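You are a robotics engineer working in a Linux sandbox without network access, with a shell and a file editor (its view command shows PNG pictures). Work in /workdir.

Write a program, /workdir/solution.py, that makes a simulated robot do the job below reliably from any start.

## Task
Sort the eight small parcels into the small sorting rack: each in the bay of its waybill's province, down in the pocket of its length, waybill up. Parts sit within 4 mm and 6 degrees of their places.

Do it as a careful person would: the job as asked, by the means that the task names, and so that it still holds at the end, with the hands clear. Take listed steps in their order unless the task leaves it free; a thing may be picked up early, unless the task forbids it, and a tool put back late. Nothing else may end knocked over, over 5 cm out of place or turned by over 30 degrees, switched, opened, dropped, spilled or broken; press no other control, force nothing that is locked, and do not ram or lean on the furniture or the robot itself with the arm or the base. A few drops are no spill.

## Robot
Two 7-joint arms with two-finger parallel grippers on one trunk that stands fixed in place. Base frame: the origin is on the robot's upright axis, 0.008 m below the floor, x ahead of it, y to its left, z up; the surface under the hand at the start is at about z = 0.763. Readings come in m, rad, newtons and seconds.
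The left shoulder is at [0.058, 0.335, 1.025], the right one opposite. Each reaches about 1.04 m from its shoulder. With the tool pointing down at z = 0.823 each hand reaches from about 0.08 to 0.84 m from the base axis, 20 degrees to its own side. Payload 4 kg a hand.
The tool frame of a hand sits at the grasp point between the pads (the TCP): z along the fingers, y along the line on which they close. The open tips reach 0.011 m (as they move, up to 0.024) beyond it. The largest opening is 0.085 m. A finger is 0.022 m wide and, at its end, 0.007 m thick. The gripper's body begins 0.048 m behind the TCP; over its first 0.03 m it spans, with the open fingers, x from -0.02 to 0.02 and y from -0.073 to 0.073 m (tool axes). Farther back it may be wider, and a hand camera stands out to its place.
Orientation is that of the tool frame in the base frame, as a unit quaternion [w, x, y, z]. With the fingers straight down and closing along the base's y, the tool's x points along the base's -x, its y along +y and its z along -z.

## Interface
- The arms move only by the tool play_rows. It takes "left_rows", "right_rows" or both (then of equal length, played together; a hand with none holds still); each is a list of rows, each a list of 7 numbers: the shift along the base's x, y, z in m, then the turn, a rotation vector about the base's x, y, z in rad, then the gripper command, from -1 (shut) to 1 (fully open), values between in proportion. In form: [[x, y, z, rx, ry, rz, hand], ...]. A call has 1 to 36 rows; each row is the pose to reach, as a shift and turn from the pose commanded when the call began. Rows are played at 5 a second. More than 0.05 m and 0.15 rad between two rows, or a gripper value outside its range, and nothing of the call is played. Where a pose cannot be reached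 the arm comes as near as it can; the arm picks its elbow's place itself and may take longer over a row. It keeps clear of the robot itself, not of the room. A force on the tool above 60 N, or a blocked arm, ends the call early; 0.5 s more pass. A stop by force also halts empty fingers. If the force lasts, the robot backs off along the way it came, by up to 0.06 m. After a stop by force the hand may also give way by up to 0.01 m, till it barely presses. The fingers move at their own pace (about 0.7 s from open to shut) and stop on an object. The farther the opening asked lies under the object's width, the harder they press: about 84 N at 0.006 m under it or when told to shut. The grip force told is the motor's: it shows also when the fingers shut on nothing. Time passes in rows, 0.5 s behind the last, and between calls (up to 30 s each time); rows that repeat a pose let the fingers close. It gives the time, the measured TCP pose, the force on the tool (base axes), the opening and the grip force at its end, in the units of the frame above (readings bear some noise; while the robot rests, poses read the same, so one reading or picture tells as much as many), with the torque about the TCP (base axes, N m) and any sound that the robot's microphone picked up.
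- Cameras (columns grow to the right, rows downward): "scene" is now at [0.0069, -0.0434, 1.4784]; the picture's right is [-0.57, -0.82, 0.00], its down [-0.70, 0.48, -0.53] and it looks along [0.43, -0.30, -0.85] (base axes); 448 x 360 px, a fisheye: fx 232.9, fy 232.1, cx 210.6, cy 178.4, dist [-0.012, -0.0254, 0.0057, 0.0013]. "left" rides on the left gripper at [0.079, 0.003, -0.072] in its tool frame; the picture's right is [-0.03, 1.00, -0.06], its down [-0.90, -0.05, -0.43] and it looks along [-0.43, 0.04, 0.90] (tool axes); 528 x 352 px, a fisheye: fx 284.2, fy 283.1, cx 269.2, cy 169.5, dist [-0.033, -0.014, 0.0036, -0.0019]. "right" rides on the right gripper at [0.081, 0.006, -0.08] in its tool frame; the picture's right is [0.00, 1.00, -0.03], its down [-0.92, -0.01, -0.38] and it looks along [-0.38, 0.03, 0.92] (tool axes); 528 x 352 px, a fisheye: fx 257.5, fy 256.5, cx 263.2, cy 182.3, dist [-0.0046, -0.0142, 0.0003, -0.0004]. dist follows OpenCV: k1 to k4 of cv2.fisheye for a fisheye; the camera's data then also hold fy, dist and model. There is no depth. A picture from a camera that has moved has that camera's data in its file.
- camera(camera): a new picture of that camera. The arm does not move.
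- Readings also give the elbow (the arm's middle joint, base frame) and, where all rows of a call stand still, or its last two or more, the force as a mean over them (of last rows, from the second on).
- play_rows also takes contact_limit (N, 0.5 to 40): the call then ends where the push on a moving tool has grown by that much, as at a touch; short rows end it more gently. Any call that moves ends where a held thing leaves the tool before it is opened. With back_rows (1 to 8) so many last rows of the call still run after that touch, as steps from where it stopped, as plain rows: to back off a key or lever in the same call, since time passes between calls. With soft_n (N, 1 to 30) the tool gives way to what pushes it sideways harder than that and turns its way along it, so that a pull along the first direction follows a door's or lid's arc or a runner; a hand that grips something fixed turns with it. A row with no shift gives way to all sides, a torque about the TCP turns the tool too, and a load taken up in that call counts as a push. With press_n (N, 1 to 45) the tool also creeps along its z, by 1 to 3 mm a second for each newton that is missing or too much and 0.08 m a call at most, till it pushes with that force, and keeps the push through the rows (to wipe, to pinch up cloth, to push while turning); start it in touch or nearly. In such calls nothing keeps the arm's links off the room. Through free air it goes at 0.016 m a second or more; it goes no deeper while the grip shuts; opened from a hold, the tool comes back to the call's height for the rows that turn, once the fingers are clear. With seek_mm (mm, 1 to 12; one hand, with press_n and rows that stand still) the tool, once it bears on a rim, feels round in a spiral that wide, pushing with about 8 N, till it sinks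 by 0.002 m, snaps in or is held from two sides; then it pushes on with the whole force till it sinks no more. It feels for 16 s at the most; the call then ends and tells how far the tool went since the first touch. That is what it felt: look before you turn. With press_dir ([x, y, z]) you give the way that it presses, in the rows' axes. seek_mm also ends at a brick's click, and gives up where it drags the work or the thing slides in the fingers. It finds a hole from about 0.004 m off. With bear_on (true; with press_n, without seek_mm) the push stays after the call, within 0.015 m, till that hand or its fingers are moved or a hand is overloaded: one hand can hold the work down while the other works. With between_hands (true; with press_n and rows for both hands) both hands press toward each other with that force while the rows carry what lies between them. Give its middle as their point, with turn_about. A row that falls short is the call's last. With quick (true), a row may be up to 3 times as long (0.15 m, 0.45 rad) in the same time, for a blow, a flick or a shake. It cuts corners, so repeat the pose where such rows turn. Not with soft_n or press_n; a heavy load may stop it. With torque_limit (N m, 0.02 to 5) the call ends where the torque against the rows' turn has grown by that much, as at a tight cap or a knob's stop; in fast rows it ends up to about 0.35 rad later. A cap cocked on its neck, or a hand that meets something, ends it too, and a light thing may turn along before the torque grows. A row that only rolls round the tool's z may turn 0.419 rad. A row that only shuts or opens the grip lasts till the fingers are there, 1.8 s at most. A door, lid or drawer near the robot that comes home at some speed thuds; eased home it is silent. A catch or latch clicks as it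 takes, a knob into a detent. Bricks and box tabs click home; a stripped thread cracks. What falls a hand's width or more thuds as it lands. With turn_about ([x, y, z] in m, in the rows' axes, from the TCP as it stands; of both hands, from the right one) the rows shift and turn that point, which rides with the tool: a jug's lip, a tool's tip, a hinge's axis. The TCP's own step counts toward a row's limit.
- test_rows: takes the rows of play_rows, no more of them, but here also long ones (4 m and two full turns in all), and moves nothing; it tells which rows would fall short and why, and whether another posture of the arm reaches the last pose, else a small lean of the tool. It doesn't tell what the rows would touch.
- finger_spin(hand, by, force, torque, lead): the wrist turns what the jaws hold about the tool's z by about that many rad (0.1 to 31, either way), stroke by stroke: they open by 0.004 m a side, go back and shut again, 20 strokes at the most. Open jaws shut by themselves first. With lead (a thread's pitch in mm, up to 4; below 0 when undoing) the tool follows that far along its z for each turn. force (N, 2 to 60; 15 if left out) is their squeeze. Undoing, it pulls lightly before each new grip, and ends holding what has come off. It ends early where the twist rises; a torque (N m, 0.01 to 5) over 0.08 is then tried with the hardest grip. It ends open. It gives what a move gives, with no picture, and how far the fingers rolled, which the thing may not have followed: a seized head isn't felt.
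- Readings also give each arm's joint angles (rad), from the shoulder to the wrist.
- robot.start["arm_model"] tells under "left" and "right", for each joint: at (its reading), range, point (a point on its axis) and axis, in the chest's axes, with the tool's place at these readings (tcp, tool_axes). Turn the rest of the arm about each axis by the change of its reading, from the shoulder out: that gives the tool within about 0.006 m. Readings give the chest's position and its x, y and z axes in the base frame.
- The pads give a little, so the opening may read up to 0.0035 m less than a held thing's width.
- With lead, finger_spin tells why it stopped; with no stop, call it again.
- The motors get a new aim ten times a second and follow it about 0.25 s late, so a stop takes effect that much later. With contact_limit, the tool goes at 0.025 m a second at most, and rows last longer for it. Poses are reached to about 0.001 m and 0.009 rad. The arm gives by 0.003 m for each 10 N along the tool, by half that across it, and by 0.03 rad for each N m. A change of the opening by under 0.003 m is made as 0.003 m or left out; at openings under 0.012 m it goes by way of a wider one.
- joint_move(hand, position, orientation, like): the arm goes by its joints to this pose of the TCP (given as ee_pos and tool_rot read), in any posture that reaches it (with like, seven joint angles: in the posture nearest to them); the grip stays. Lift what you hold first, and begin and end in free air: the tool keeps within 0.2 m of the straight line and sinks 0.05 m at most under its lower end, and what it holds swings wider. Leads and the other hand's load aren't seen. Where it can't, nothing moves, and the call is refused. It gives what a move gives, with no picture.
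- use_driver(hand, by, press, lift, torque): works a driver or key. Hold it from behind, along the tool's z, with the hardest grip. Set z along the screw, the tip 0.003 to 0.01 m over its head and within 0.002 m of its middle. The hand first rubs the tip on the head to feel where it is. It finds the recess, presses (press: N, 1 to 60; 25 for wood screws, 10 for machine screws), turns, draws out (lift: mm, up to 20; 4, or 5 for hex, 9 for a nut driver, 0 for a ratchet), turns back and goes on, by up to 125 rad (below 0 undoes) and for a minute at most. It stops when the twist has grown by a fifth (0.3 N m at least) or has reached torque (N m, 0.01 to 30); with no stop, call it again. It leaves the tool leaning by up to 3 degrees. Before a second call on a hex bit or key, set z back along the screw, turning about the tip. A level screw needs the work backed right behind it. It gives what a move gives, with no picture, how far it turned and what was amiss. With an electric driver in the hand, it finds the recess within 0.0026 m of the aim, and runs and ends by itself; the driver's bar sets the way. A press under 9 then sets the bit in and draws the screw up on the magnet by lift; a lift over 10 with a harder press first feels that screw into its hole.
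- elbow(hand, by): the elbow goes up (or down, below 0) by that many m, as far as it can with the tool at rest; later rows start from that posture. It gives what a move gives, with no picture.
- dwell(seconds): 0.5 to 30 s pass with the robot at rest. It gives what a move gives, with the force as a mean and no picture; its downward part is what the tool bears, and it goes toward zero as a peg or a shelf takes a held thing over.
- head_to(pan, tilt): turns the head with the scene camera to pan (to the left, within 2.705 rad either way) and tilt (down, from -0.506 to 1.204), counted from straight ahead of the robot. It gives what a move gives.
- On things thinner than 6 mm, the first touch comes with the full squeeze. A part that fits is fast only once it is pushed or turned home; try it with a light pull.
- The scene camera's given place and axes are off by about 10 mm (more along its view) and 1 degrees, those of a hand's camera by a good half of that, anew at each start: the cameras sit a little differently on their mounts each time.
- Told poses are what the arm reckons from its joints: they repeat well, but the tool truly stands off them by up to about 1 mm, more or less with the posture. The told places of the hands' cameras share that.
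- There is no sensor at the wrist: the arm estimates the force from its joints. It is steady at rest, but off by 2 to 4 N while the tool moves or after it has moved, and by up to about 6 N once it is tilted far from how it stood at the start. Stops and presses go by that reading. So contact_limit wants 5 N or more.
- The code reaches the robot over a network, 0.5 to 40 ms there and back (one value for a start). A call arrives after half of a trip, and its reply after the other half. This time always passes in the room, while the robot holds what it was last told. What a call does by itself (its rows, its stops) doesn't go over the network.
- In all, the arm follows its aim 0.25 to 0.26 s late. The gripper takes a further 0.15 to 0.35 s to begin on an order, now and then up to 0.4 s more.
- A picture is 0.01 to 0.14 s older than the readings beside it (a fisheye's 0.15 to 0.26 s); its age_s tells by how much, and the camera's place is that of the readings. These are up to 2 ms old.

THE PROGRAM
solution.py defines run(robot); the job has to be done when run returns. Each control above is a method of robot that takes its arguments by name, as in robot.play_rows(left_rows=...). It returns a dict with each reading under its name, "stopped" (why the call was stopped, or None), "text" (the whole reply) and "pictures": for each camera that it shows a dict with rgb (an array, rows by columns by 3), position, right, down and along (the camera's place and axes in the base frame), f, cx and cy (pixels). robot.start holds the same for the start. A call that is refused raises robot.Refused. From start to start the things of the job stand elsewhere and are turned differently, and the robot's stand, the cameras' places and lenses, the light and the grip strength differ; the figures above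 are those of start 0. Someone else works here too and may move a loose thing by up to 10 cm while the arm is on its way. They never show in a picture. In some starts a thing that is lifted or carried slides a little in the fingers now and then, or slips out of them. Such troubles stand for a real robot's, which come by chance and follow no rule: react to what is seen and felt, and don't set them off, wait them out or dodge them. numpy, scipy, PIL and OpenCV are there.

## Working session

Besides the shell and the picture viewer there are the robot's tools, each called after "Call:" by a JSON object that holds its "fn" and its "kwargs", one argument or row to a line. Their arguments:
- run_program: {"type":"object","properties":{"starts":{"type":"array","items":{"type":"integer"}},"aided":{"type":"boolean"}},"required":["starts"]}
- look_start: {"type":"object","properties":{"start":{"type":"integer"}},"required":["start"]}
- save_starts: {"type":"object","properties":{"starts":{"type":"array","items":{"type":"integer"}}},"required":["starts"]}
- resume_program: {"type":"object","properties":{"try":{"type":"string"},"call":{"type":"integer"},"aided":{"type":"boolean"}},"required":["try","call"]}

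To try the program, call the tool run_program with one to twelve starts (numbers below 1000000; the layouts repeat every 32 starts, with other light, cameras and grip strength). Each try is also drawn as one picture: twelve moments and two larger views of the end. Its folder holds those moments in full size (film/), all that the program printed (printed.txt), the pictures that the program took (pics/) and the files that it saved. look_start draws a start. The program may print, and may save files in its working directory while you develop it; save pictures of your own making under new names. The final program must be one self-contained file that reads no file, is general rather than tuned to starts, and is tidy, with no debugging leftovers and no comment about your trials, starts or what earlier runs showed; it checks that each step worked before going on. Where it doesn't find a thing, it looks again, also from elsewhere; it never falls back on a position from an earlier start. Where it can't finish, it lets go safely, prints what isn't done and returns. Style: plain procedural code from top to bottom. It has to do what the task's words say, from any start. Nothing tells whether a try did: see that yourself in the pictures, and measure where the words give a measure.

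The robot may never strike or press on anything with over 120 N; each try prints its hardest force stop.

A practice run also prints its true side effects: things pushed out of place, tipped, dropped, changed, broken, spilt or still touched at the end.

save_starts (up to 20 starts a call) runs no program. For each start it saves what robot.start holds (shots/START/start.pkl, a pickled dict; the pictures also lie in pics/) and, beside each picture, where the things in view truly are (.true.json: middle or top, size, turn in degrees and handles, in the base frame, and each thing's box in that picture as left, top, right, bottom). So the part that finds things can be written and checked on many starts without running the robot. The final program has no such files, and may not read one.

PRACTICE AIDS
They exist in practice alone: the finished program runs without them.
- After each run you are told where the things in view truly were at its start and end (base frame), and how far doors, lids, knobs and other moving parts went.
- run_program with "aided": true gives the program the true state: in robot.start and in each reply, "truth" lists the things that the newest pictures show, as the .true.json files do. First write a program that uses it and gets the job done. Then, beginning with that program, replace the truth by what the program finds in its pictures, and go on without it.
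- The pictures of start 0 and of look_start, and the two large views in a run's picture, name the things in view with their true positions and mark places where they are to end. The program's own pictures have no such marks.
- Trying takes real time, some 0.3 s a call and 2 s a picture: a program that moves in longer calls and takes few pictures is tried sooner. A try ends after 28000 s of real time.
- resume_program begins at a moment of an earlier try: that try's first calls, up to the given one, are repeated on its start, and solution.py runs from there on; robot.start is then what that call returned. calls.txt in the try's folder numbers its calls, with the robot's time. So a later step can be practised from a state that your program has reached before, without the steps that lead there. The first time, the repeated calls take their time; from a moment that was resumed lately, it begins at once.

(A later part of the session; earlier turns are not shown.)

```bash
cd /workdir && cat src/e_plan.py
```

```text
# ---------------------------------------------------------------- planning

def is_seated(job, kind, pose):
    error = np.linalg.inv(seat_pose(job, kind)) @ pose
    return (abs(error[:3, 3]) < [0.0045, 0.0045, 0.005]).all() and abs(error[0, 0]) > 0.996 and error[2, 2] > 0.997


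def unsorted(job):
    return [kind for kind in KINDS if kind not in job["parcels"] or not is_seated(job, kind, job["parcels"][kind])]


def obstacles(job, but=None):
    """Boxes for the table and the rack's two steps, all up to their rims, and for the parcels that lie anywhere."""
    boxes = [(job["rack"], np.array([-2, -2, -1]), np.array([2, 2, job["scale"] * RIM]))]
    for front, floor in ROWS:
        corners = [front, -RACK_HALF_WIDTH, -1], [front + ROW_DEPTH, RACK_HALF_WIDTH, floor + RIM]
        boxes.append((job["rack"], *job["scale"] * np.array(corners)))
    return boxes + [parcel_box(job, kind, pose) for kind, pose in job["parcels"].items() if kind != but]


@functools.cache
def hand_points(opening):
    return np.vstack([box_points(low, high, (3, 2, 3)) for low, high in hand_parts(opening) + WRIST_PARTS])


def clearance(boxes, points):
    return min([box_distance(box, points).min() for box in boxes], default=1.0)


def grips(job, kind, turns, tilts):
    """Ways to grip a parcel from the faces that the turns bring up: tool pose in its frame, span and merit."""
    size = parcel_size(job, kind)
    for turn in turns:
        length, span, height = np.round(abs(size @ turn[:3, :3]), 5)
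        if span > 0.07 or abs((job["parcels"][kind] @ turn)[2, 1]) > 0.72:
            continue
        face = frame(-UP * size / 2) @ turn @ frame(UP * height / 2)
        deepest = min(height - job["scale"] * POCKET_DEPTH - 0.004, 0.027)
        for tilt, along, depth in itertools.product(tilts, (0, -0.22, 0.22, -0.36, 0.36),
                                                    {deepest, min(deepest, 0.017), 0.01}):
            lowest = tip_reach(span) * np.cos(tilt) + 0.011 * abs(np.sin(tilt))
            grip = face @ hand_pose((along * length, 0, lowest - depth), 0, tilt)
            if clearance([parcel_box(job, kind, frame())], apply(grip, hand_points(FULL_OPENING))) > 0.004:
                yield grip, span, np.log(depth / 0.027) - 1.5 * (tilt - 0.35) ** 2 - 10 * along ** 2


def strain(job, hand, pose, stretch):
    """How awkward a pose is for an arm; infinite if out of reach by over stretch, past its stops or off the table."""
    outward = unit((pose[:3, 3] - shoulder(hand)) * [1, 1, 0])
    camera_side, fingers, beyond = unit(pose[:3, 0] * [1, 1, 0]), pose[:3, 2], max(overreach(hand, pose))
    wrist = local(job["rack"], pose[:3, 3] - WRIST_LENGTH * fingers)
    off_table = (max(abs(wrist[1]) - 0.45, 0) + max(wrist[0] - 0.15, 0)) * (1 + fingers[2])
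    if beyond > stretch or fingers @ outward < -0.42 or fingers[2] > -0.3 or camera_side[0] < -0.8 or off_table > 0.025:
        return np.inf
    crossing = max(-HANDS[hand] * pose[1, 3] - 0.1, 0)
    return (25 * max(beyond, 0) + 40 * off_table + 4 * crossing + 2 * max(fingers[2] + 0.7, 0)
            + 0.2 * (1 - camera_side @ outward) ** 2)


def plan_transfer(job, kind, choices, goals, to_pocket):
    """The best way to bring a parcel with one of these grips to one of the goals (pose, merit), or None."""
    boxes, best = obstacles(job, kind), {"score": -np.inf}
    for (grip, span, merit), hand in itertools.product(choices, HANDS):
        pick = job["parcels"][kind] @ grip
        merit -= strain(job, hand, pick, 0.002 if to_pocket else 0.06)
        if merit <= best["score"]:
            continue
        leant = within_reach(hand, pick)
        rooms = {gap: clearance(boxes, apply(leant, hand_points(span + 2 * gap))) for gap in (0.003, 0.0045, 0.008)}
        ease, gap = max((400 * min(room - 0.0035, 0) + 60 * (gap - 0.008), gap) for gap, room in rooms.items())
        if rooms[gap] < 0:
            continue
        merit += ease - sum(near(pick, tried, 0.012, 0.15) for tried in job["tries"][kind])
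        for (goal, worth), way_round in itertools.product(goals, BOTH_WAYS_ROUND):
            place = goal @ way_round @ grip
            score = merit + worth - strain(job, hand, place, -0.004)
            if score <= best["score"]:
                continue
            room = min(clearance(boxes, apply(place, hand_points(span + 2 * RELEASE_GAP))),
                       clearance(boxes[3:], parcel_points(job, kind, goal)))
            score += 400 * min(room - 0.0035, 0)
            if room > 0 and score > best["score"]:
                best = {"score": score, "kind": kind, "hand": hand, "grip": grip, "span": span, "gap": gap,
                        "goal": goal @ way_round, "way_round": way_round, "to_pocket": to_pocket}
    return best if "grip" in best else None


def plan_delivery(job, kind):
    """Plan to grip a parcel across its width, with its waybill in the camera's view, and take it to its pocket."""
    choices = grips(job, kind, BOTH_WAYS_ROUND, (0.35, 0.2, 0.5, 0.62, 0, 0.75, 0.88))
    return plan_transfer(job, kind, choices, [(seat_pose(job, kind), 0)], True)


def resting_poses(job, kind, attitudes):
    """Poses with these attitudes (yaw, pitch, roll) that are free on the trays, amid where the parcels lay at first."""
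    floor, boxes = job["rack"][2, 3] + job["scale"] * TRAY_FLOOR, obstacles(job, kind)[1:]
    for side in HANDS.values():
        places = [place for place in job["tray_places"] if side * local(job["rack"], place)[1] > 0]
        for place, attitude in itertools.product(places, attitudes):
            pose = frame(turn=Rotation.from_euler("ZYX", attitude).as_rotvec())
            body = parcel_points(job, kind, pose)
            middle = 0.4 * place + 0.6 * np.mean(places, axis=0)
            shift = np.r_[(middle - body.mean(0))[:2], floor - body[:, 2].min()]
            if clearance(boxes, body + shift) > 0.012:
                yield moved(pose, shift)


def plan_detour(job, kind):
    """Plan to lay a parcel on a tray, or to stand it on its end there, so that it can be delivered next."""
    goals = []
    for pose in resting_poses(job, kind, [(0.5, 0, 0)] + [(0.5 + i * np.pi / 3, np.pi / 2, 0) for i in range(6)]):
        delivery = plan_delivery(dict(job, parcels=job["parcels"] | {kind: pose}), kind)
        goals += [(pose, delivery["score"])] if delivery else []
    return plan_transfer(job, kind, grips(job, kind, BOX_TURNS, (0.78, 0.38, 0, -0.38, -0.58, -0.78)), goals, False)


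def plan_removal(job, kind):
    """Plan to lift a parcel out of a tight place and lay it on a tray, whichever side is up."""
    goals = [(pose, 0) for pose in resting_poses(job, kind, [(1.5, 0, i * np.pi / 2) for i in range(4)])]
    return plan_transfer(job, kind, grips(job, kind, BOX_TURNS, (0.2, 0, -0.2)), goals, False)


def plan_drag(job, kind):
    """Plan to drag a parcel away from what hems it in, with the shut fingers pressed on its top."""
    boxes, body = obstacles(job, kind)[1:], parcel_points(job, kind, job["parcels"][kind])
    yaws = np.arange(-6, 6) * np.pi / 6
    shift = max([DRAG_LENGTH * np.array([np.cos(yaw), np.sin(yaw), 0]) for yaw in yaws],
                key=lambda shift: sum(min(clearance([box], body + shift), DRAG_LENGTH) for box in boxes))
    top = np.r_[body.mean(0)[:2], body[:, 2].max() + tip_reach(0)]
    touches = [(hand, within_reach(hand, hand_pose(top, yaw, 0))) for hand in HANDS for yaw in yaws]
    plan = max([{"score": 400 * min(clearance(boxes, apply(touch, hand_points(0))) - 0.008, 0)
                 - strain(job, hand, touch, 0), "kind": kind, "hand": hand, "touch": touch, "shift": shift}
                for hand, touch in touches], key=lambda plan: plan["score"])
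    return plan if plan["score"] > -3 and clearance(boxes, body) < DRAG_LENGTH else None


def plan_next(job):
    """Plan for a parcel that has tumbled, else for the one that is easiest to deliver, else for any that can move."""
    kinds = [kind for kind in unsorted(job) if kind in job["parcels"] and len(job["tries"][kind]) < MAX_TRIES]
    tumbled = [kind for kind in kinds if job["parcels"][kind][2, 2] < 0.9 and len(job["tries"][kind]) < MAX_TRIES / 2]
    for group, planner in ((tumbled, plan_delivery), (tumbled, plan_detour), (kinds, plan_delivery),
                           (kinds, plan_detour), (kinds, plan_removal), (kinds, plan_drag)):
        plans = [plan for kind in group if (plan := planner(job, kind))]
        if plans:
            return max(plans, key=lambda plan: plan["score"] + 0.5 * (plan["hand"] == job["busy_hand"]))
    return None


def carrying_path(job, hand, load, goal):
    """Poses that take the hand with its load (points in the tool frame) to above the goal, just clear of everything."""
    start, boxes = tool_pose(job, hand), obstacles(job)
    behind = max(local(job["rack"], start[:3, 3])[0] - 0.09, 0)
    poses = subdivided([start, moved(start, -behind * job["rack"][:3, 0]), goal], 0.02)
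    body = np.vstack([load, hand_points(job["opening"][hand])])
    heights = []
    for pose in poses:
        points = apply(within_reach(hand, pose), body)
        rise = job["rack"][2, 3] + 0.055 * job["scale"] - points[:, 2].min()
        for box in boxes[1:]:
            corners = apply(box[0], box_points(*box[1:]))
            outline = cv2.convexHull(np.float32(corners[:, :2]))
            over = [cv2.pointPolygonTest(outline, point[:2], True) > -0.025 for point in points]
            rise = max(rise, corners[:, 2].max() - points[over, 2].min(initial=9.0))
        heights.append(pose[2, 3] + rise + 0.02)
    heights = np.minimum(np.maximum.accumulate(heights), np.maximum.accumulate(heights[::-1])[::-1])
    return [at_height(pose, height) for pose, height in zip(poses, heights)]
```

```bash
cd /workdir && cat src/f_work.py
```

```text
# ---------------------------------------------------------------- handling a parcel

def is_holding(job, hand):
    readings = job["readings"]
    return readings[hand + "_grip_force"] > 0.7 and readings[hand + "_grip_width"] > 0.025


def raised(tool, rise):
    """The tool drawn up along the plane of its pads."""
    return moved(tool, rise * unit(UP - tool[2, 1] * tool[:3, 1]))


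def reach_for(job, plan):
    """Bring the open fingers around the parcel, looking on the way; gives the last view, or None if it has moved."""
    hand, kind = plan["hand"], plan["kind"]
    make_room(job, hand, job["parcels"][kind])
    job["opening"][hand] = plan["span"] + 2 * plan["gap"]
    for rise in (0.07, 0.038, 0):
        expected = job["parcels"][kind]
        pick = expected @ plan["grip"]
        if rise > 0.05:
            arrived = travel(job, hand, raised(pick, rise))
        else:
            arrived = move(job, hand, [raised(pick, 0.038), raised(pick, rise)], contact_limit=7)
        view = take_view(job, hand)
        seen = kind in note_parcels(job, view, [expected[2, 3]])
        should_show = plan["to_pocket"] and (rise > 0.05 or is_level(expected))
        if kind not in job["parcels"]:
            return None
        if not seen and (should_show or not arrived):
            search(job, [kind], [expected[:3, 3]])
            return None
        if not arrived or not near(job["parcels"][kind], expected, 0.012, 0.12) or kind not in unsorted(job):
            return None
    return view


def close_on(job, hand, opening):
    """Close the fingers to an opening, coming from a clearly wider one; gives their force."""
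    if job["opening"][hand] < opening + 0.003:
        set_opening(job, hand, opening + 0.005)
    set_opening(job, hand, opening)
    return job["readings"][hand + "_grip_force"]


def grip_lightly(job, hand, opening, force, step=0.00025):
    """Close the fingers step by step from an opening, till they press with this force."""
    while opening > 0.028 and (pressing := close_on(job, hand, opening)) < force:
        step = 0.00015 if pressing > TOUCH_FORCE else step
        opening -= step


def judge_cartons(job, plan, view, pose):
    """Note whether the cartons bear a firm grip, from how far a light one has narrowed the waybill since a view."""
    _, matches, stretches = zip(*[align_waybill(job, seen, pose, plan["kind"][0], squeeze=0.1)
                                  for seen in (view, take_view(job, plan["hand"]))])
    if min(matches) > 0.8:
        narrowing = plan["span"] * (stretches[0] - stretches[1])
        job["firm"] = narrowing < SOFT_CARTON * job["readings"][plan["hand"] + "_grip_force"]


def measure_held(job, view, kind, held):
    """Find the waybill between the fingers, also if it has slid; gives its pose in the tool frame, or None."""
    for pitch, down, along in itertools.product((0, 0.25, -0.25), (0, 0.01), (0, 0.006, -0.006, 0.012, -0.012)):
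        guess = view["tool"] @ held @ frame((along, 0, -down), (0, pitch, 0))
        pose, match, _ = align_waybill(job, view, guess, kind[0], 0.3, 0.03)
        if match > 0.8:
            return np.linalg.inv(view["tool"]) @ pose
    return None


def slips_when_lifted(job, plan):
    """Lift the parcel a little; if it is seen to slip in the fingers, go back down and tell so."""
    hand, tool = plan["hand"], tool_pose(job, plan["hand"])
    before = measure_held(job, take_view(job, hand), plan["kind"], plan["held"])
    move(job, hand, [moved(tool, 0.007 * UP)] * 4)
    after = measure_held(job, take_view(job, hand), plan["kind"], plan["held"])
    slipped = before is not None and (after is None or not near(before, after, 0.0015, 0.035))
    if slipped:
        move(job, hand, [tool], contact_limit=6)
    return slipped


def grip_parcel(job, plan, view, pose):
    """Grip stiff cartons firmly and soft ones just as hard as they need; tells whether the fingers hold the parcel."""
    hand, kind, readings = plan["hand"], plan["kind"], job["readings"]
    force = LIGHT_GRIP + (0 if job["firm"] else GRIP_STEP * min(job["slips"][kind], 3))
    if not plan["to_pocket"]:
        grip_lightly(job, hand, job["scale"] * PARCEL_WIDTH + 0.0015, force, step=0.0005)
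    elif not job["firm"]:
        grip_lightly(job, hand, plan["span"] - 0.0006, force)
        if job["firm"] is None:
            judge_cartons(job, plan, view, pose)
    if job["firm"]:
        width = plan["span"] if plan["to_pocket"] else readings[hand + "_grip_width"]
        close_on(job, hand, width - FIRM_SQUEEZE)
        job["firm"] = not is_holding(job, hand) or readings[hand + "_grip_width"] > width - FIRM_SQUEEZE / 2
    else:
        while is_holding(job, hand) and force < 3 * LIGHT_GRIP and slips_when_lifted(job, plan):
            force = max(force, readings[hand + "_grip_force"]) + GRIP_STEP
            grip_lightly(job, hand, job["opening"][hand], force)
    return is_holding(job, hand)


def carry(job, plan, goal):
    """Take the held parcel to above a pose; tells whether it got there."""
    load = parcel_points(job, plan["kind"], plan["held"])
    path = carrying_path(job, plan["hand"], load, goal @ np.linalg.inv(plan["held"]))
    return move(job, plan["hand"], path) and is_holding(job, plan["hand"])


def lower_into_pocket(job, plan, bias):
    """Line the held parcel up over its pocket and lower it in; tells whether it is seen to sit on the floor."""
    hand, kind = plan["hand"], plan["kind"]
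    correction, lowered = np.zeros(3), False
    for _ in range(16):
        view = take_view(job, hand)
        tool = view["tool"]
        held = measure_held(job, view, kind, plan["held"]) if is_holding(job, hand) else None
        if held is None or abs(held[1, 1]) < 0.99:
            return False
        held = plan["held"] = held @ bias
        track_rack(job, dict(view, clear=masked(job, view, view["clear"], [parcel_points(job, kind, tool @ held)])))
        if is_seated(job, kind, tool @ held):
            return True
        if lowered:
            # Caught on a rim, the parcel tips toward the side on which there is room.
            correction = 0.5 * correction + 0.0017 * unit((tool @ held)[:3, 2] * [1, 1, 0])
        goal = moved(seat_pose(job, kind) @ plan["way_round"] @ np.linalg.inv(held), correction)
        over_rim = moved(goal, UP * (job["scale"] * POCKET_DEPTH + 0.006))
        lowered = not lowered and near(tool, over_rim, 0.003, 0.04)
        if lowered:
            move(job, hand, [over_rim, moved(goal, -0.001 * UP)], contact_limit=6)
            continue
        height = max(tool[2, 3], over_rim[2, 3] + 0.008)
        move(job, hand, [at_height(tool, height), at_height(over_rim, height)], step=0.015)
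        if not move(job, hand, [over_rim], contact_limit=9):
            return False
    return False


def set_down(job, plan, goal):
    """Carry the held parcel to a pose outside the pockets and lower it till it touches."""
    if carry(job, plan, goal):
        move(job, plan["hand"], [moved(goal, -0.002 * UP) @ np.linalg.inv(plan["held"])], contact_limit=6)


def let_go(job, hand):
    """Open the fingers a little and draw them out upward."""
    set_opening(job, hand, job["readings"][hand + "_grip_width"] + 2 * RELEASE_GAP)
    move(job, hand, [raised(tool_pose(job, hand), 0.05)], step=0.015)


def transfer(job, plan):
    """Carry out a plan, put the parcel back if it won't go into its pocket, and see where it is afterward."""
    hand, kind = plan["hand"], plan["kind"]
    job["tries"][kind].append(job["parcels"][kind] @ plan["grip"])
    view = reach_for(job, plan)
    if not view:
        return
    pose = job["parcels"].pop(kind)
    height = (pose[2, 3] - job["rack"][2, 3]) / job["scale"] - TRAY_FLOOR
    if is_level(pose) and abs(height - np.mean(PARCEL_HEIGHTS[kind[1]])) < 0.008:
        job["heights"].setdefault(kind, height)
    # The lean that the camera sees in the waybill while it lies at rest is taken out of what it sees in the fingers.
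    bias = np.linalg.inv(align_waybill(job, view, pose, kind[0], 0.3, 0.03)[0]) @ pose
    plan["held"] = np.linalg.inv(view["tool"]) @ pose
    if grip_parcel(job, plan, view, pose):
        if not plan["to_pocket"]:
            set_down(job, plan, plan["goal"])
        elif not (carry(job, plan, plan["goal"]) and lower_into_pocket(job, plan, bias)) and is_holding(job, hand):
            set_down(job, plan, pose)
        job["slips"][kind] += not is_holding(job, hand)
    expected = job["parcels"][kind] = tool_pose(job, hand) @ plan["held"]
    let_go(job, hand)
    if kind not in note_parcels(job, take_view(job, hand)):
        search(job, [kind], [expected[:3, 3]] + [pose[:3, 3]] * (not near(pose, expected, 0.1, np.pi)))


def drag(job, plan):
    """Press the shut fingers lightly on the parcel, draw it aside, and see where it is afterward."""
    hand, kind, touch = plan["hand"], plan["kind"], plan["touch"]
    job["tries"][kind].append(touch)
    make_room(job, hand, touch)
    job["opening"][hand] = 0.0
    if travel(job, hand, raised(touch, 0.04)):
        move(job, hand, [raised(touch, 0.01)], contact_limit=6)
        play(job, hand, [np.r_[plan["shift"] * max(part, 0), 0, 0, 0] for part in np.linspace(-1, 1, 32)], press_n=5)
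        move(job, hand, [raised(tool_pose(job, hand), 0.05)], step=0.015)
    search(job, [kind], [touch[:3, 3]])


# ---------------------------------------------------------------- the job

def sort_parcels(job):
    """Sort what can be sorted and look the rack over; search for the rest and sort again, a few times over."""
    for target in work_areas(job)[:2]:
        note_parcels(job, look_at(job, nearer_hand(target), target, *SEARCH_VIEWS[0]), [target[2]])
    job["tray_places"] = [pose[:3, 3] for pose in job["parcels"].values()]
    for attempt in range(4):
        if attempt:
            search(job, unsorted(job), work_areas(job))
        while plan := plan_next(job):
            (drag if "shift" in plan else transfer)(job, plan)
        check_rack(job)
        if not unsorted(job):
            return


def clear_hands(job):
    """Lower and let go what a hand may still hold, and take both hands out of the way."""
    for hand in HANDS:
        if is_holding(job, hand):
            move(job, hand, [at_height(tool_pose(job, hand), job["rack"][2, 3] + 0.035)], contact_limit=6)
            let_go(job, hand)
        park(job, hand)


def run(robot):
    job = {"robot": robot, "readings": dict(robot.start), "opening": dict.fromkeys(HANDS, FULL_OPENING),
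           "rack": frame((0.6, 0, 0.755)), "scale": 1.0, "mount_error": {hand: np.zeros(6) for hand in HANDS},
           "parcels": {}, "heights": {}, "tries": {kind: [] for kind in KINDS}, "slips": dict.fromkeys(KINDS, 0),
           "home": {}, "fell_short": dict.fromkeys(HANDS, False), "busy_hand": None, "firm": None}
    job["mount"] = {hand: np.linalg.inv(tool_pose(job, hand)) @ told_camera(robot.start["pictures"][hand])
                    for hand in HANDS}
    for steps in (turn_cameras_outward, survey_rack, sort_parcels), (clear_hands,):
        try:
            for step in steps:
                step(job)
        except (RuntimeError, robot.Refused) as trouble:
            print("Stopped:", trouble)
    left = [f"{length} parcel for {province}" for province, length in unsorted(job)]
    print("Not sorted: " + ", ".join(left) if left else "All eight parcels are in their pockets.")
```

```bash
cd /workdir && cat src/d_survey.py src/z_log.py src/z_exp.py src/z_resume.py src/z_drop.py
```

```text
# ---------------------------------------------------------------- looking

def take_view(job, hand):
    picture = job["robot"].camera(camera=hand)["pictures"][hand]
    return make_view(job, hand, picture, tool_pose(job, hand), job["readings"][hand + "_grip_width"])


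def look_at(job, hand, target, yaw, tilt, distance):
    """Take a picture of a point from this distance, with the point a little above the picture's middle."""
    pose = hand_pose(target, yaw, tilt) @ frame(-apply(job["mount"][hand], distance * np.array([0, -0.12, 1])))
    pose = within_reach(hand, pose, target)
    make_room(job, hand, pose)
    travel(job, hand, at_height(pose, max(pose[2, 3], job["rack"][2, 3] + TRAVEL_HEIGHT - 0.02)))
    return take_view(job, hand)


def find_rack(job):
    """Look over the table, from one place after another, till the rack shows; gives the view that shows it."""
    for x, y in itertools.product((0.62, 0.5, 0.74), (-0.04, 0.04, -0.25, 0.25)):
        view = look_at(job, nearer_hand((x, y)), np.array([x, y, job["rack"][2, 3]]), 0, 0.4, 0.46)
        fits = [fit_rack(dict(job, rack=rack, scale=scale), [view], (0.02, 0.02, 0.01, 0.1, 0.05), radii=(5, 3, 2, 2))
                for rack, scale in guess_rack(job, view)]
        fitted, share, count = max(fits, key=lambda fit: fit[2])
        if share > 0.65 and count > 150:
            job.update(fitted)
            return view
    raise RuntimeError("the sorting rack wasn't found")


def survey_rack(job):
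    """Measure the rack and both cameras' mounts from several sides, and read the bays' name plates."""
    views = [find_rack(job)]
    for hand in sorted(HANDS, key=lambda hand: hand != views[0]["hand"]):
        side = HANDS[hand]
        for yaw, tilt, distance in ((0, 0.4, 0.42), (0, 0.7, 0.3), (0, 0.35, 0.22), (0.9, -0.05, 0.25),
                                    (-1.5, 0.6, 0.27), (-2.6, 0, 0.27), (-0.7, 0.3, 0.3), (0, 0.1, 0.3)):
            view = look_at(job, hand, apply(job["rack"], 0.04 * UP), side * yaw, tilt, distance)
            fitted, share, _ = fit_rack(job, views + [view], (0.01, 0.01, 0.01, 0.03, 0.03), (0.006, 0.01),
                                        radii=(7, 5, 3, 2), slide=30)
            if share > 0.6:
                job.update(fitted)
                views.append(view)
            if sum(view["hand"] == hand for view in views[1:]) == 6:
                break
        if sum(view["hand"] == hand for view in views) < 3:
            raise RuntimeError(f"the {hand} camera doesn't show the rack clearly")
    job["bays"] = read_plates(job, views)
    if not job["bays"]:
        raise RuntimeError("the bays' name plates can't be read")


def track_rack(job, view):
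    """Follow the rack, and what is in it, in a picture from close by; tells whether it shows."""
    fitted, share, count = fit_rack(job, [view], (0.001, 0.001, 0.0002, 0.002, 0))
    if share < 0.55:
        guesses = [job["rack"]] + [rack for rack, _ in guess_rack(job, view) if near(rack, job["rack"], 0.11, 0.6)]
        fitted, share, count = max([fit_rack(dict(job, rack=rack), [view], (0.02, 0.02, 0, 0.1, 0), radii=(7, 5, 3, 2),
                                             slide=30) for rack in guesses], key=lambda fit: fit[1] * fit[2])
        if share < 0.65 or count < 80:
            return False
    change = fitted["rack"] @ np.linalg.inv(job["rack"])
    job["parcels"].update({kind: change @ job["parcels"][kind] for kind in set(KINDS) - set(unsorted(job))})
    job["rack"] = fitted["rack"]
    return True


def is_at_hand(view, pose):
    return norm(offset(view["tool"], pose)[0] * [1, 1, 0.3]) < 0.05


def identify(job, view, province, pose):
    """The kind of the parcel under a waybill, by where the province's two were last seen or else by its ends."""
    pair, known = [(province, length) for length in PARCEL_LENGTH], job["parcels"]
    before = next((kind for kind in pair if kind in known and near(pose, known[kind], 0.02, 0.5)), None)
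    possible = [kind for kind in pair if kind not in known or near(pose, known[kind], 0.15, np.pi)]
    if before:
        possible = pair if is_at_hand(view, pose) and set(pair) <= set(unsorted(job)) else [before]
    shares = length_evidence(job, view, pose)
    if len(shares) < 2 and not before:
        return None
    if len(possible) == 2 and min(shares, default=1) < 0.3:
        return province, "short"
    if len(possible) == len(shares) == 2 and min(shares) > 0.58:
        return province, "long"
    return possible[0] if len(possible) == 1 else before


def note_parcels(job, view, heights=()):
    """Note the parcels whose waybills show where they were last seen or at about these heights; gives their kinds."""
    seen = {}
    spots = [spot for height in heights for spot in spot_waybills(job, view, level_plane(job, view, height))]
    for spot in [*job["parcels"].values(), *spots]:
        province, pose = read_waybill(job, view, spot)
        if not province or any(near(pose, other, 0.025, np.pi) for other in seen.values()):
            continue
        kind, at_hand = identify(job, view, province, pose), is_at_hand(view, pose)
        if kind and (at_hand or kind not in seen):
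            seen[kind] = pose
            if at_hand or kind not in job["parcels"] or not near(pose, job["parcels"][kind], 0.012, 0.3):
                job["parcels"] = {other: place for other, place in job["parcels"].items()
                                  if not near(place, pose, 0.025, np.pi)} | {kind: pose}
    return list(seen)


def work_areas(job):
    """Points at the waybills' height on both sides of the rack, where the trays stand, and over the rack."""
    return apply(job["rack"], job["scale"] * np.array([(0.02, 0.34, 0.046), (0.02, -0.34, 0.046), (0, 0, 0.08)]))


def search(job, kinds, places):
    """Look at places from side after side till these parcels show, also tumbled; those that don't count as missing."""
    job["parcels"] = {kind: pose for kind, pose in job["parcels"].items() if kind not in kinds}
    areas = [([], np.r_[place[:2], job["rack"][2, 3] + 0.046]) for place in places]
    for viewpoint, (views, target) in itertools.product(SEARCH_VIEWS, areas):
        if set(kinds) <= set(job["parcels"]):
            return
        job["opening"][nearer_hand(target)] = FULL_OPENING
        views.append(look_at(job, nearer_hand(target), target, *viewpoint))
        note_parcels(job, views[-1], target[2] + np.array([0, 0.037, 0.074]))
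    for kind in sorted(set(kinds) - set(job["parcels"])):
        contrast, middle, views = max([(*fit_carton(job, kind, views, target), views) for views, target in areas],
                                      key=lambda fit: fit[0])
        if contrast > 0.16:
            job["parcels"][kind] = find_waybill_side(job, kind, views, middle)


def check_rack(job):
    """Look the rack over, and look for the sorted parcels that don't show in their pockets."""
    view = look_at(job, job["busy_hand"], work_areas(job)[2], *SEARCH_VIEWS[0])
    track_rack(job, view)
    seen = note_parcels(job, view)
    for kind in KINDS:
        if kind not in seen + unsorted(job):
            search(job, [kind], [job["parcels"][kind][:3, 3]])
import pickle as _pickle, sys as _sys, time as _time, traceback as _tb
np.set_printoptions(suppress=True, linewidth=200, precision=2)
_LOG = []
_F = open("log.txt", "w")
_T0 = _time.time()


def _say(*a):
    print(*a, file=_F, flush=True)


class _Proxy:
    def __init__(self, robot):
        self._r, self.start, self.Refused, self.n, self.last = robot, robot.start, robot.Refused, 0, dict(robot.start)

    def __getattr__(self, name):
        def call(**kw):
            f, chain, job = _sys._getframe(1), [], None
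            while f and f.f_code.co_name != "run":
                chain.append(f.f_code.co_name)
                job = f.f_locals.get("job", job)
                f = f.f_back
            chain = "<".join(c for c in chain if c not in ("play", "take_view", "<genexpr>", "_w"))
            try:
                r = getattr(self._r, name)(**kw)
            except self.Refused as e:
                _say("REFUSED", name, chain, e)
                raise
            self.n += 1
            self.last.update(r)
            entry = dict(n=self.n, name=name, kw=kw, chain=chain, reply=r, last={k: v for k, v in self.last.items() if k.startswith(("left", "right", "time"))})
            if job is not None:
                entry["job"] = _pickle.loads(_pickle.dumps({k: v for k, v in job.items() if k not in ("robot", "readings")}))
            _LOG.append(entry)
            if name == "camera":
                _say(self.n, "PIC", kw["camera"], chain, round(_time.time() - _T0), round(_time.process_time()))
            else:
                h = "left" if "left_rows" in kw or kw.get("hand") == "left" else "right"
                nums = hand_numbers(tool_pose({"readings": r}, h))
                _say(self.n, f"{r['time_s']:.1f}", h[0], chain, np.round(nums[:3] * 1e3, 1), np.round(np.degrees(nums[3:]), 1), "F", r[h + "_force"],
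                     "g", r[h + "_grip_width"], r[h + "_grip_force"], np.round(r[h + "_joint angles"], 1), "STOP " + str(r["stopped"]) if r["stopped"] else "")
            return r
        return call


def _wrap(name, show):
    f = globals()[name]

    def _w(*a, **k):
        r = f(*a, **k)
        try:
            _say("   ", name, show(r, *a))
        except Exception as e:
            _say("   ", name, "show failed", repr(e))
        return r
    globals()[name] = _w


def _six(p):
    return None if p is None else np.r_[p[:3, 3] * 1e3, Rotation.from_matrix(p[:3, :3]).as_euler("ZYX", degrees=True)].round(1)


_D = np.array([1e3, 1e3, 1e3, 57.3, 57.3, 57.3])
_wrap("plan_next", lambda r, job: r and "grip" in r and (r["kind"], r["hand"], r["to_pocket"], round(float(r["score"]), 2), "gap", r["gap"], "grip", (r["grip"][:3, 3] * 1e3).round(), "parcel", _six(job["parcels"][r["kind"]]).round(), "pick", (hand_numbers(job["parcels"][r["kind"]] @ r["grip"]) * _D)[3:].round(), "place", (hand_numbers(r["goal"] @ r["grip"]) * _D)[3:].round()))
_wrap("fit_carton", lambda r, *a: (_six(r[1]), round(float(r[0]), 2)))
_wrap("find_waybill_side", lambda r, *a: _six(r))
_wrap("plan_drag", lambda r, *a: r and (r["kind"], r["hand"], round(float(r["score"]), 2), (hand_numbers(r["touch"]) * _D).round(), (r["shift"] * 1e3).round()))
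_wrap("grip_parcel", lambda r, job, *a: (r, job["firm"]))
_wrap("fit_rack", lambda r, job, *a: (round(r[1], 2), r[2], _six(np.linalg.inv(job["rack"]) @ r[0]["rack"])[:4]))
_wrap("measure_held", lambda r, *a: None if r is None else (hand_numbers(np.linalg.inv(r)) * [1e3, 1e3, 1e3, 57.3, 57.3, 57.3]).round(1))
_wrap("note_parcels", lambda r, job, *a: [k[0][:3] + k[1][0] for k in r])
_run = run


def run(robot):
    t0 = _time.time()
    try:
        proxy = _Proxy(robot)
        _run(proxy)
    except BaseException:
        _tb.print_exc(file=_F)
        print('CRASH', _tb.format_exc()[-300:])
    _say("real time", _time.time() - t0)
    _pickle.dump([dict(n=0, name="start", reply=robot.start)] + _LOG, open("log.pkl", "wb"))
_count = [0]
_G = open("grips.txt", "w")


def transfer(job, plan):
    hand, kind = plan["hand"], plan["kind"]
    job["tries"][kind].append(job["parcels"][kind] @ plan["grip"])
    view = reach_for(job, plan)
    if not view:
        return
    job["tries"][kind] *= MAX_TRIES
    _count[0] += 1
    w, r = plan["span"], job["readings"]
    line = []
    close_on(job, hand, w - 0.001)
    for q in (1.5, 1.75, 2.0, 2.0, 2.0, 2.2):
        close_on(job, hand, w + 0.003 - q / 1e3)
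        p = r[hand + "_grip_width"]
        job["opening"][hand] = max(p - 0.0021, w - 0.0013)
        stop = play(job, hand, np.zeros((4, 6)))
        line.append("%.1f,%.1f:%.1f/%.1f%s" % ((w + 0.003 - p) * 1e3, (w - job["opening"][hand]) * 1e3, (w - r[hand + "_grip_width"]) * 1e3, r[hand + "_grip_force"], "!" if stop else ""))
    print(kind[0][:3], kind[1][0], hand[0], " ".join(line), file=_G, flush=True)
    let_go(job, hand)
    if _count[0] == 8:
        raise SystemExit


_run = run


def run(robot):
    with contextlib.suppress(SystemExit):
        _run(robot)
def turn_cameras_outward(job):
    job["home"] = {"right": dict(position=[0.42, -0.42, 1.08], orientation=[0, 0.989, 0, 0.149], like=[-1.0, 0.1, -0.9, 1.8, 0, 1.1, 0.1]),
                   "left": dict(position=[0.42, 0.42, 1.08], orientation=[0, 0.989, 0, 0.149], like=[-1.0, 0.1, -0.9, 1.8, 0, 1.1, 0.1])}


def survey_rack(job):
    r, n = open("/workdir/tmp/resume.txt").read().split()
    old = _pickle.load(open(f"/workdir/runs/{r}/log.pkl", "rb"))[int(n)]["job"]
    job.update(old)
    while plan := plan_next(job):
        (drag if "shift" in plan else transfer)(job, plan)
        if not [k for k, p in job["parcels"].items() if p[2, 2] < 0.9]:
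            raise RuntimeError("enough")


_init = _Proxy.__init__


def _new_init(self, robot):
    _init(self, robot)
    r, n = open("/workdir/tmp/resume.txt").read().split()
    self.start = dict(robot.start, pictures=_pickle.load(open(f"/workdir/runs/{r}/log.pkl", "rb"))[0]["reply"]["pictures"])


_Proxy.__init__ = _new_init
_carry, _dropped = carry, set()
_rng = None


def carry(job, plan, goal):
    global _rng
    if _rng is None:
        _rng = np.random.default_rng(int(job["robot"].start["pictures"]["left"]["f"] * 100))
    hand, kind = plan["hand"], plan["kind"]
    first = kind not in _dropped
    _dropped.add(kind)
    if not first or _rng.random() > 0.55:
        return _carry(job, plan, goal)
    path = carrying_path(job, hand, parcel_points(job, kind, plan["held"]), goal @ np.linalg.inv(plan["held"]))
    path = path[:1 + int(_rng.random() * len(path) * 0.8)]
    roll = _rng.choice([0, 0, 0, 0.7, -0.7])
    if roll:
        path.append(moved(path[-1], 0.02 * UP) @ frame(turn=(roll, 0, 0)))
    move(job, hand, path)
    opening = job["opening"][hand]
    _say("    DROP", kind, roll)
    set_opening(job, hand, opening + 0.02)
    set_opening(job, hand, opening)
    return False
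```

```bash
cd /workdir && cat tmp/t5.py tmp/ed.py tmp/pl.sh tmp/show.sh; ls runs | tail -20
```

```text
from t4 import *
rng=np.random.default_rng(1)
for s in range(24):
    job=truth_job(s);kinds=list(job['parcels']);rng.shuffle(kinds);kinds=[tuple(k) for k in kinds]
    for k in kinds[1:1+rng.integers(0,7)]: job['parcels'][k]=seat_pose(job,k)
    k=kinds[0];a=job['parcels'].pop(k)[:3,3];b=seat_pose(job,k)[:3,3];mode=s%3
    while 1:
        c=a+(b-a)*rng.random()+rng.normal(0,.02,3)
        p=frame(c,UP*rng.uniform(0,6.3))@frame(turn=[(np.pi/2,0,0),(np.pi,0,0),(0,np.pi/2,0)][mode]);p=at_height(p,1.1)
        while clearance(obstacles(job)[1:],parcel_points(job,k,p))>.001 and parcel_points(job,k,p)[:,2].min()>job['rack'][2,3]+.0045: p=moved(p,-.001*UP)
        break
    job['parcels'][k]=p;t0=time.time()
    print(s,['side','down','end'][mode],round((parcel_points(job,k,p)[:,2].min()-job['rack'][2,3])*1e3),playout(job),'left',len(unsorted(job)),round(time.time()-t0,1),flush=True)
def sub(f,a,b):
    f='/workdir/src/'+f
    s=open(f).read();assert s.count(a)==1,(f,a,s.count(a));open(f,'w').write(s.replace(a,b))
def subdef(f,name,b):
    f='/workdir/src/'+f
    s=open(f).read();i=s.index('def '+name+'(');j=s.find('\n\n\n',i);j=len(s) if j<0 else j+1
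    open(f,'w').write(s[:i]+b+s[j:])
#!/bin/bash
# pl.sh run: plans, stops, drops, searches
awk '/^[0-9]/{n=$1} /plan_next|DROP|find_waybill_side|fit_carton|REFUSED|plan_drag/{print n, $0} /STOP/{s=$0; sub(/.*STOP/,"",s); print n, "  STOP", $4, s} /grip_parcel \(F/{print n,$0}' /workdir/runs/$1/log.txt | sed -E "s/array//g; s/'//g; s/[(),]//g; s/  +/ /g; s/\[ /[/g; s/([0-9])\.([] ])/\1\2/g; s/plan_next //; s/ gap 0.008//; s/ True//; s/; the commanded.*//; s/stopped in row//; s/(left|right) hand://; s/the force on the tool changed by as much as was asked/contact/; s/-0([] ])/0\1/g; s/np.float64//; s/(JIA|ZHE|HEN|SHA)[A-Z]+ (s|l)[a-z]+/\1\2/" | grep -vE "grip \[0 0 -?[0-9]\] parcel \[.* 0 0\] pick" | cut -c1-150
#!/bin/bash
# show.sh run first last : log lines between call numbers
awk -v a=$2 -v b=$3 '/^[0-9]/{n=$1} n>=a&&n<=b' /workdir/runs/$1/log.txt | sed -E 's/<transfer//; s/<sort_parcels//; s/<survey_rack//; s/( g [0-9.]+ [0-9.]+) \[[^]]*\]/\1/; s/; the commanded pose.*//; s/stopped in row/row/; s/ \((left|right) hand\)//; s/the force on the tool changed by as much as was asked/contact/; s/array//g; s/  +/ /g; s/\[ /[/g'"; s/'//g" | cut -c1-210
039_start23
039_start30
040_start103
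040_start17
040_start2
040_start30
041_start128
041_start129
041_start130
041_start131
041_start132
041_start133
041_start134
041_start135
041_start136
041_start137
041_start138
041_start139
042_start137
042_start23
```

```bash
cd /workdir && cat runs/042_start137/grips.txt runs/042_start23/grips.txt; cat tmp/t4.py; cat tmp/g3.py tmp/g6.py
```

```text
ZHE s r 1.4,0.5:0.4/2.5 1.9,1.0:0.7/3.5 1.9,1.0:0.7/3.7 1.9,1.0:0.7/3.6 1.9,1.0:0.7/3.7 1.9,1.0:0.7/3.3
ZHE l r 1.4,0.5:0.4/3.2 1.9,1.0:0.7/2.8 1.9,1.0:0.7/3.3 1.9,1.0:0.7/3.5 1.9,1.0:0.7/3.9 1.9,1.0:0.7/3.8
JIA s l 1.4,0.5:0.7/2.2 1.9,1.0:0.7/2.9 1.9,1.0:0.7/3.1 1.9,1.0:0.7/3.1 1.9,1.0:0.7/3.7 1.9,1.0:0.7/3.5
HEN l l 1.4,0.5:0.4/2.9 1.9,1.0:0.7/3.5 1.9,1.0:0.7/3.6 1.9,1.0:0.7/3.9 1.9,1.0:0.7/4.1 1.9,1.0:0.7/3.6
SHA s l 1.4,0.5:0.4/2.5 1.9,1.0:0.7/3.1 1.9,1.0:0.7/3.7 1.9,1.0:0.7/3.4 1.9,1.0:0.7/3.5 1.9,1.0:0.7/3.8
SHA l l 1.4,0.5:0.4/3.2 1.4,0.5:-1.6/0.0 1.4,0.5:-1.6/0.1 1.4,0.5:-1.6/0.0 1.4,0.5:-1.6/0.1 1.4,0.5:-1.6/0.0
JIA l r 1.4,0.5:0.4/3.1 1.9,1.0:0.4/3.4 1.9,1.0:0.7/4.1 1.9,1.0:0.7/3.5 1.9,1.0:0.7/4.3 1.9,1.0:0.7/3.8
HEN s r 1.4,0.5:0.4/2.5 1.9,1.0:0.7/3.7 1.9,1.0:0.7/4.0 1.9,1.0:0.7/3.6 1.9,1.0:0.7/3.3 1.9,1.0:0.7/3.9
HEN s r 1.5,0.6:0.4/2.0 1.5,0.6:0.4/2.6 1.5,0.6:0.4/2.9 1.5,0.6:0.4/2.6 1.5,0.6:0.4/3.4 1.5,0.6:0.4/3.1
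JIA s r 1.2,0.3:0.4/1.9 1.5,0.6:0.4/2.3 1.5,0.6:0.4/2.6 1.5,0.6:0.4/2.7 1.5,0.6:0.4/3.0 1.5,0.6:0.4/3.0
JIA l r 1.5,0.6:0.4/2.5 1.5,0.6:0.4/2.6 1.5,0.6:0.4/3.1 1.5,0.6:0.4/3.5 1.5,0.6:0.4/2.4 1.5,0.6:0.4/3.0
SHA s r 1.2,0.3:0.4/2.3 1.5,0.6:0.4/2.7 1.5,0.6:0.4/3.6 1.5,0.6:0.4/2.6 1.5,0.6:0.4/3.2 1.5,0.6:0.4/2.7
SHA l r 1.2,0.3:0.4/2.4 1.5,0.6:0.4/2.1 1.5,0.6:0.4/2.9 1.5,0.6:0.4/3.0 1.5,0.6:0.4/3.3 1.5,0.6:0.4/3.0
HEN l l 1.2,0.3:0.4/2.0 1.5,0.6:0.4/3.2 1.5,0.6:0.4/2.6 1.5,0.6:0.4/3.4 1.5,0.6:0.4/2.5 1.5,0.6:0.4/3.0
ZHE l l 1.2,0.3:0.4/1.9 1.5,0.6:0.4/3.4 1.5,0.6:0.4/2.9 1.5,0.6:0.4/2.9 1.5,0.6:0.4/2.8 1.5,0.6:0.4/3.2
ZHE s l 1.2,0.3:0.4/2.2 1.5,0.6:0.4/2.5 1.5,0.6:0.4/2.4 1.5,0.6:0.4/2.6 1.5,0.6:0.4/2.3 1.5,0.6:0.4/2.7
import time
from sol import *
from lib import load
np.set_printoptions(suppress=True,linewidth=200,precision=2)
ID={('short',42):'JIANGSU',('short',44):'ZHEJIANG',('short',46):'HENAN',('short',48):'SHANDONG',('long',36):'SHANDONG',('long',38):'JIANGSU',('long',40):'ZHEJIANG',('long',42):'HENAN'}
def truth_job(s):
    d,th=load(s);rk=[t for t in th if 'rack' in t['name']][0];k=(rk['size'][0]+rk['size'][1])/.63
    job=dict(rack=frame([*rk['centre'][:2],rk['foot_top_z'][0]],UP*np.radians(rk['yaw']+90)),scale=k,parcels={},heights={},busy_hand='right',bays=dict(HENAN=0,SHANDONG=1,JIANGSU=2,ZHEJIANG=3),opening=dict(left=.05,right=.05))
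    for t in th:
        if 'small parcel' in t['name']:
            key=(t['name'].split()[0],int(round(t['size'][2]/k*500))*2);kind=(ID[key],key[0])
            job['parcels'][kind]=frame([*t['centre'][:2],t['foot_top_z'][1]],UP*np.radians(t['yaw']+90));job['heights'][kind]=key[1]/1e3
    job['tries']={k:[] for k in KINDS};job['tray_places']=[p[:3,3] for p in job['parcels'].values()]
    return job
def desc(job,p):
    pick=job['parcels'][p['kind']]@p['grip'];st=max(overreach(p['hand'],pick));g=hand_numbers(pick);q=hand_numbers(p['goal']@p['grip'])
    room=clearance(obstacles(job,p['kind']),apply(pick,hand_points(p['span']+2*p['gap'])))
    return ' %s%2d'%(p['hand'][0],g[4]*57.3)+('y%d'%(g[3]*57.3) if abs(g[3])>1.75 else '')+('' if p['to_pocket'] else '>%d,y%d'%(q[4]*57.3,q[3]*57.3))+('o%d'%(p['grip'][0,3]*1e3) if abs(p['grip'][0,3])>.001 else '')+('g%.0f'%(p['gap']*1e3) if p['gap']<.007 else '')+('r%.1f'%(room*1e3) if room<.003 else '')+('s%d'%(st*1e3) if st>0 else '')
def playout(job):
    o=''
    for n in range(12):
        p=plan_next(job)
        if not p: break
        if 'shift' in p:
            o+=' DRAG';job['parcels'][p['kind']]=moved(job['parcels'][p['kind']],p['shift']);job['tries'][p['kind']].append(p['touch']);continue
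        o+=desc(job,p)
        job['parcels'][p['kind']]=p['goal'];job['busy_hand']=p['hand']
    return o
if __name__=='__main__':
  for s in range(32):
    job=truth_job(s);t0=time.time()
    print(s,playout(job),len(unsorted(job)),round(time.time()-t0,1),flush=True)
from rl import *
import glob,os
out=pickle.load(open('grips.pkl','rb')) if os.path.exists('grips.pkl') else {}
for r in sorted(glob.glob('/workdir/runs/0*')):
    r=os.path.basename(r)
    if r in out or int(r[:3])<10 or not os.path.exists(f'/workdir/runs/{r}/log.pkl'): continue
    try: L=load(r)
    except Exception: continue
    rows=[]
    for e in L[1:]:
        if e.get('name')!='play_rows' or 'job' not in e: continue
        h='left' if 'left_rows' in e['kw'] else 'right'
        rows.append((e['n'],h,e['chain'],(e['kw'][h+'_rows'][-1][6]+1)*42.5,e['reply'][h+'_grip_width']*1e3,e['reply'][h+'_grip_force'],e['reply']['stopped'],e['job']['scale']*52,e['reply']['time_s']))
    out[r]=rows;del L
pickle.dump(out,open('grips.pkl','wb'))
for r,rows in out.items():
    if int(r[:3])<int(sys.argv[1]): continue
    o=[]
    for a,b in zip(rows,rows[1:]):
        if 'grip' in a[2] and 'grip' not in b[2] and abs(a[7]-a[3]-2.5)<2.5: o.append('%s%.1f/%.1f/%.0f%s'%(a[1][0],a[7]-a[3],a[4]-a[3],a[5],'!' if a[6] else ''))
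    print(r[:3],r[9:],'w%.0f'%rows[-1][7] if rows else '',' '.join(o[:9]).replace('3.8/',''))
import pickle,sys
out=pickle.load(open('grips.pkl','rb'))
for r in sys.argv[1:]:
    rows=out[r];line=[]
    for a,b in zip(rows,rows[1:]):
        if 'grip' in b[2] and b[3]<a[3]-1: line.append('%.2f/%.1f/%.1f%s'%(b[7]-b[3],b[4]-b[3],b[5],'!' if b[6] else ''))
        elif 'grip' not in b[2] and line: print(a[0],a[1][0],' '.join(line[-9:]),'-> %.1f/%.1f'%(b[4]-b[3],b[5]));line=[]
```

```bash
cd /workdir/tmp && python3 g6.py 040_start17 040_start30 040_start2 041_start129 041_start133 041_start137 2>&1 | cut -c1-220
```

```text
60 r 0.60/0.6/1.4 0.75/0.8/0.7 0.90/0.3/2.2 1.05/0.4/1.0 1.20/0.3/3.3 -> 0.3/2.9
86 r 0.60/0.6/0.0 0.85/0.2/1.8 1.00/1.0/1.3 1.15/0.6/2.7 -> 0.6/2.9
112 r 0.60/0.0/2.2 0.75/0.8/0.5 0.90/0.9/0.4 1.05/0.4/2.3 -> 0.4/2.2
140 r 0.60/0.6/1.0 0.85/0.9/0.9 1.10/0.5/2.0 1.25/0.7/1.5 1.40/0.5/3.3 -> 0.5/2.8
168 l 0.60/0.6/0.8 0.85/0.2/1.8 1.00/0.4/0.8 1.15/0.3/3.0 -> 0.3/2.2
194 l 0.60/0.6/0.0 0.85/0.2/1.9 1.00/0.4/1.7 1.15/0.3/2.7 -> 0.3/2.4
220 l 0.60/0.6/0.2 0.85/0.2/2.0 1.00/1.0/1.1 1.15/0.6/2.6 -> 0.6/2.9
256 l 0.60/0.0/1.3 0.75/0.8/1.1 0.90/0.9/1.1 1.05/0.4/2.4 1.05/0.4/0.4 1.30/0.7/2.8 1.45/-0.4/7.4 -> -0.4/7.5
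66 r 0.60/0.2/0.1 0.85/0.5/0.6 1.10/0.1/2.0 1.25/0.3/0.8 1.40/1.0/0.8 1.55/0.3/2.2 1.70/0.7/1.5 1.85/0.6/3.5 -> 0.6/3.0
98 r 0.60/0.5/0.2 0.85/0.8/0.4 1.10/0.1/1.7 1.25/0.3/1.2 1.40/0.1/1.8 1.55/0.6/0.9 1.70/0.4/3.0 -> 0.4/3.6
127 r 0.60/0.5/0.7 0.85/0.8/0.8 1.10/0.1/1.9 1.25/0.9/1.2 1.40/0.4/3.0 -> 0.4/1.9
160 r 0.60/0.5/0.0 0.85/-0.1/1.4 1.00/0.6/1.6 1.15/0.8/0.0 1.30/0.3/2.0 1.45/0.5/1.5 1.60/0.3/3.2 -> 0.3/2.7
189 r 0.60/0.5/0.6 0.85/0.8/0.2 1.10/0.1/1.6 1.25/0.9/1.2 1.40/0.4/2.3 -> 0.1/2.4
223 r 0.60/0.5/0.0 0.85/0.5/2.7 0.85/0.8/1.8 1.00/0.0/2.8 1.15/0.8/2.1 1.30/0.3/2.9 -> 0.3/1.7
262 l 0.60/0.5/0.7 0.85/0.8/0.8 1.10/0.1/2.5 1.10/0.7/2.2 1.25/0.3/2.5 1.40/1.0/2.4 1.55/0.6/2.5 1.70/0.4/3.7 -> 0.4/3.1
290 l 0.60/0.2/0.2 0.85/0.8/0.7 1.10/0.1/1.2 1.35/1.0/1.2 1.60/0.3/2.6 -> 0.3/2.8
60 r 0.60/0.7/0.1 0.85/0.9/1.1 1.10/0.1/1.7 1.25/0.5/1.8 1.40/0.4/3.1 -> 0.4/3.7
88 r 0.60/0.7/0.4 0.85/-0.2/1.7 1.00/0.3/1.3 1.15/0.4/1.0 1.30/0.3/2.9 -> 0.3/2.5
111 r 0.60/0.7/0.5 0.85/0.1/2.3 -> -0.2/1.9
137 r 0.60/-0.1/1.4 0.75/0.0/1.2 0.90/1.0/0.8 1.05/0.0/2.6 -> 0.0/2.2
167 l 0.60/0.7/0.5 0.85/-0.2/2.1 1.00/0.3/1.5 1.15/0.4/1.1 1.30/0.3/3.3 -> 0.3/3.0
196 l 0.60/0.7/0.4 0.85/-0.2/2.2 1.00/0.3/1.5 1.15/0.4/1.2 1.30/0.3/3.3 -> 0.3/3.3
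232 l 0.60/0.7/0.7 0.85/0.1/2.6 0.85/0.1/1.7 1.00/0.3/0.5 1.15/0.1/3.0 1.30/0.6/2.0 1.45/0.4/4.0 -> 0.0/4.2
261 l 0.60/0.7/0.2 0.85/-0.2/2.1 1.00/0.3/1.4 1.15/0.4/1.3 1.30/0.3/3.2 -> 0.3/3.0
55 r 0.60/0.2/2.8 -> 0.2/2.4
79 r 0.60/0.2/1.0 0.85/0.5/0.7 1.10/0.4/4.0 -> 0.4/3.6
99 r 0.60/0.2/2.4 -> 0.2/2.2
123 r 0.60/0.2/1.6 0.75/1.0/1.2 0.90/0.5/4.5 -> 0.5/4.0
145 l 0.60/0.2/3.2 -> 0.2/2.1
171 l 0.60/0.2/1.8 0.75/1.0/0.3 0.90/0.2/3.8 -> 0.2/3.1
196 l 0.60/0.2/2.2 0.75/1.0/1.5 0.90/0.5/3.8 -> 0.2/3.9
220 l 0.60/0.2/1.6 0.75/1.0/1.8 0.90/0.2/4.3 -> 0.2/4.4
52 r 0.60/0.5/2.6 3.80/2.7/18.9 -> 2.7/19.8
69 r 3.80/2.7/16.3 -> 2.3/15.3
87 r 3.80/3.1/21.0 -> 3.1/20.7
105 l 3.80/2.3/13.9 -> -1.5/0.0
118 l 3.80/1.6/13.4 -> 1.6/12.9
140 l 0.60/0.5/0.3 0.85/0.5/3.5 -> 0.5/3.5
173 l 0.60/0.5/1.8 0.75/0.4/3.1 -> 0.4/3.9
195 l 0.60/0.5/1.2 0.85/0.8/3.4 -> 0.5/3.3
219 r 0.60/0.5/1.2 0.85/0.5/3.4 -> 0.5/3.6
56 r 0.60/0.2/1.3 0.75/0.6/1.0 0.90/0.5/2.3 -> 0.5/1.8
91 r 0.60/0.5/1.2 0.85/0.7/0.2 1.10/0.7/2.5 1.10/0.7/0.7 1.35/0.9/2.2 1.50/0.8/3.3 -> 0.8/2.8
120 r 0.60/0.2/1.6 0.75/0.6/0.8 0.90/0.5/2.2 1.05/0.6/1.0 1.20/0.8/2.5 -> 0.8/2.6
145 r 0.60/0.2/1.5 0.75/0.6/0.7 0.90/0.5/2.6 -> 0.5/2.6
259 l 6.30/0.3/0.0 6.45/0.4/0.2 6.60/0.6/0.1 6.75/0.7/0.0 6.90/0.5/1.4 7.05/0.6/0.3 7.20/0.3/2.2 7.35/0.9/0.6 7.50/0.6/2.7 -> 0.6/2.4
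287 l 0.60/0.2/1.9 0.75/0.6/0.9 0.90/0.5/2.0 1.05/0.6/1.0 1.20/0.8/2.6 -> 0.8/2.4
321 l 0.60/0.5/0.7 0.85/0.7/0.0 1.10/0.7/2.4 1.10/1.0/1.2 1.35/0.9/2.3 1.50/1.1/3.4 -> 1.1/3.4
345 l 0.60/0.2/1.1 0.85/0.7/0.7 1.10/0.7/2.4 -> 0.7/2.2
```

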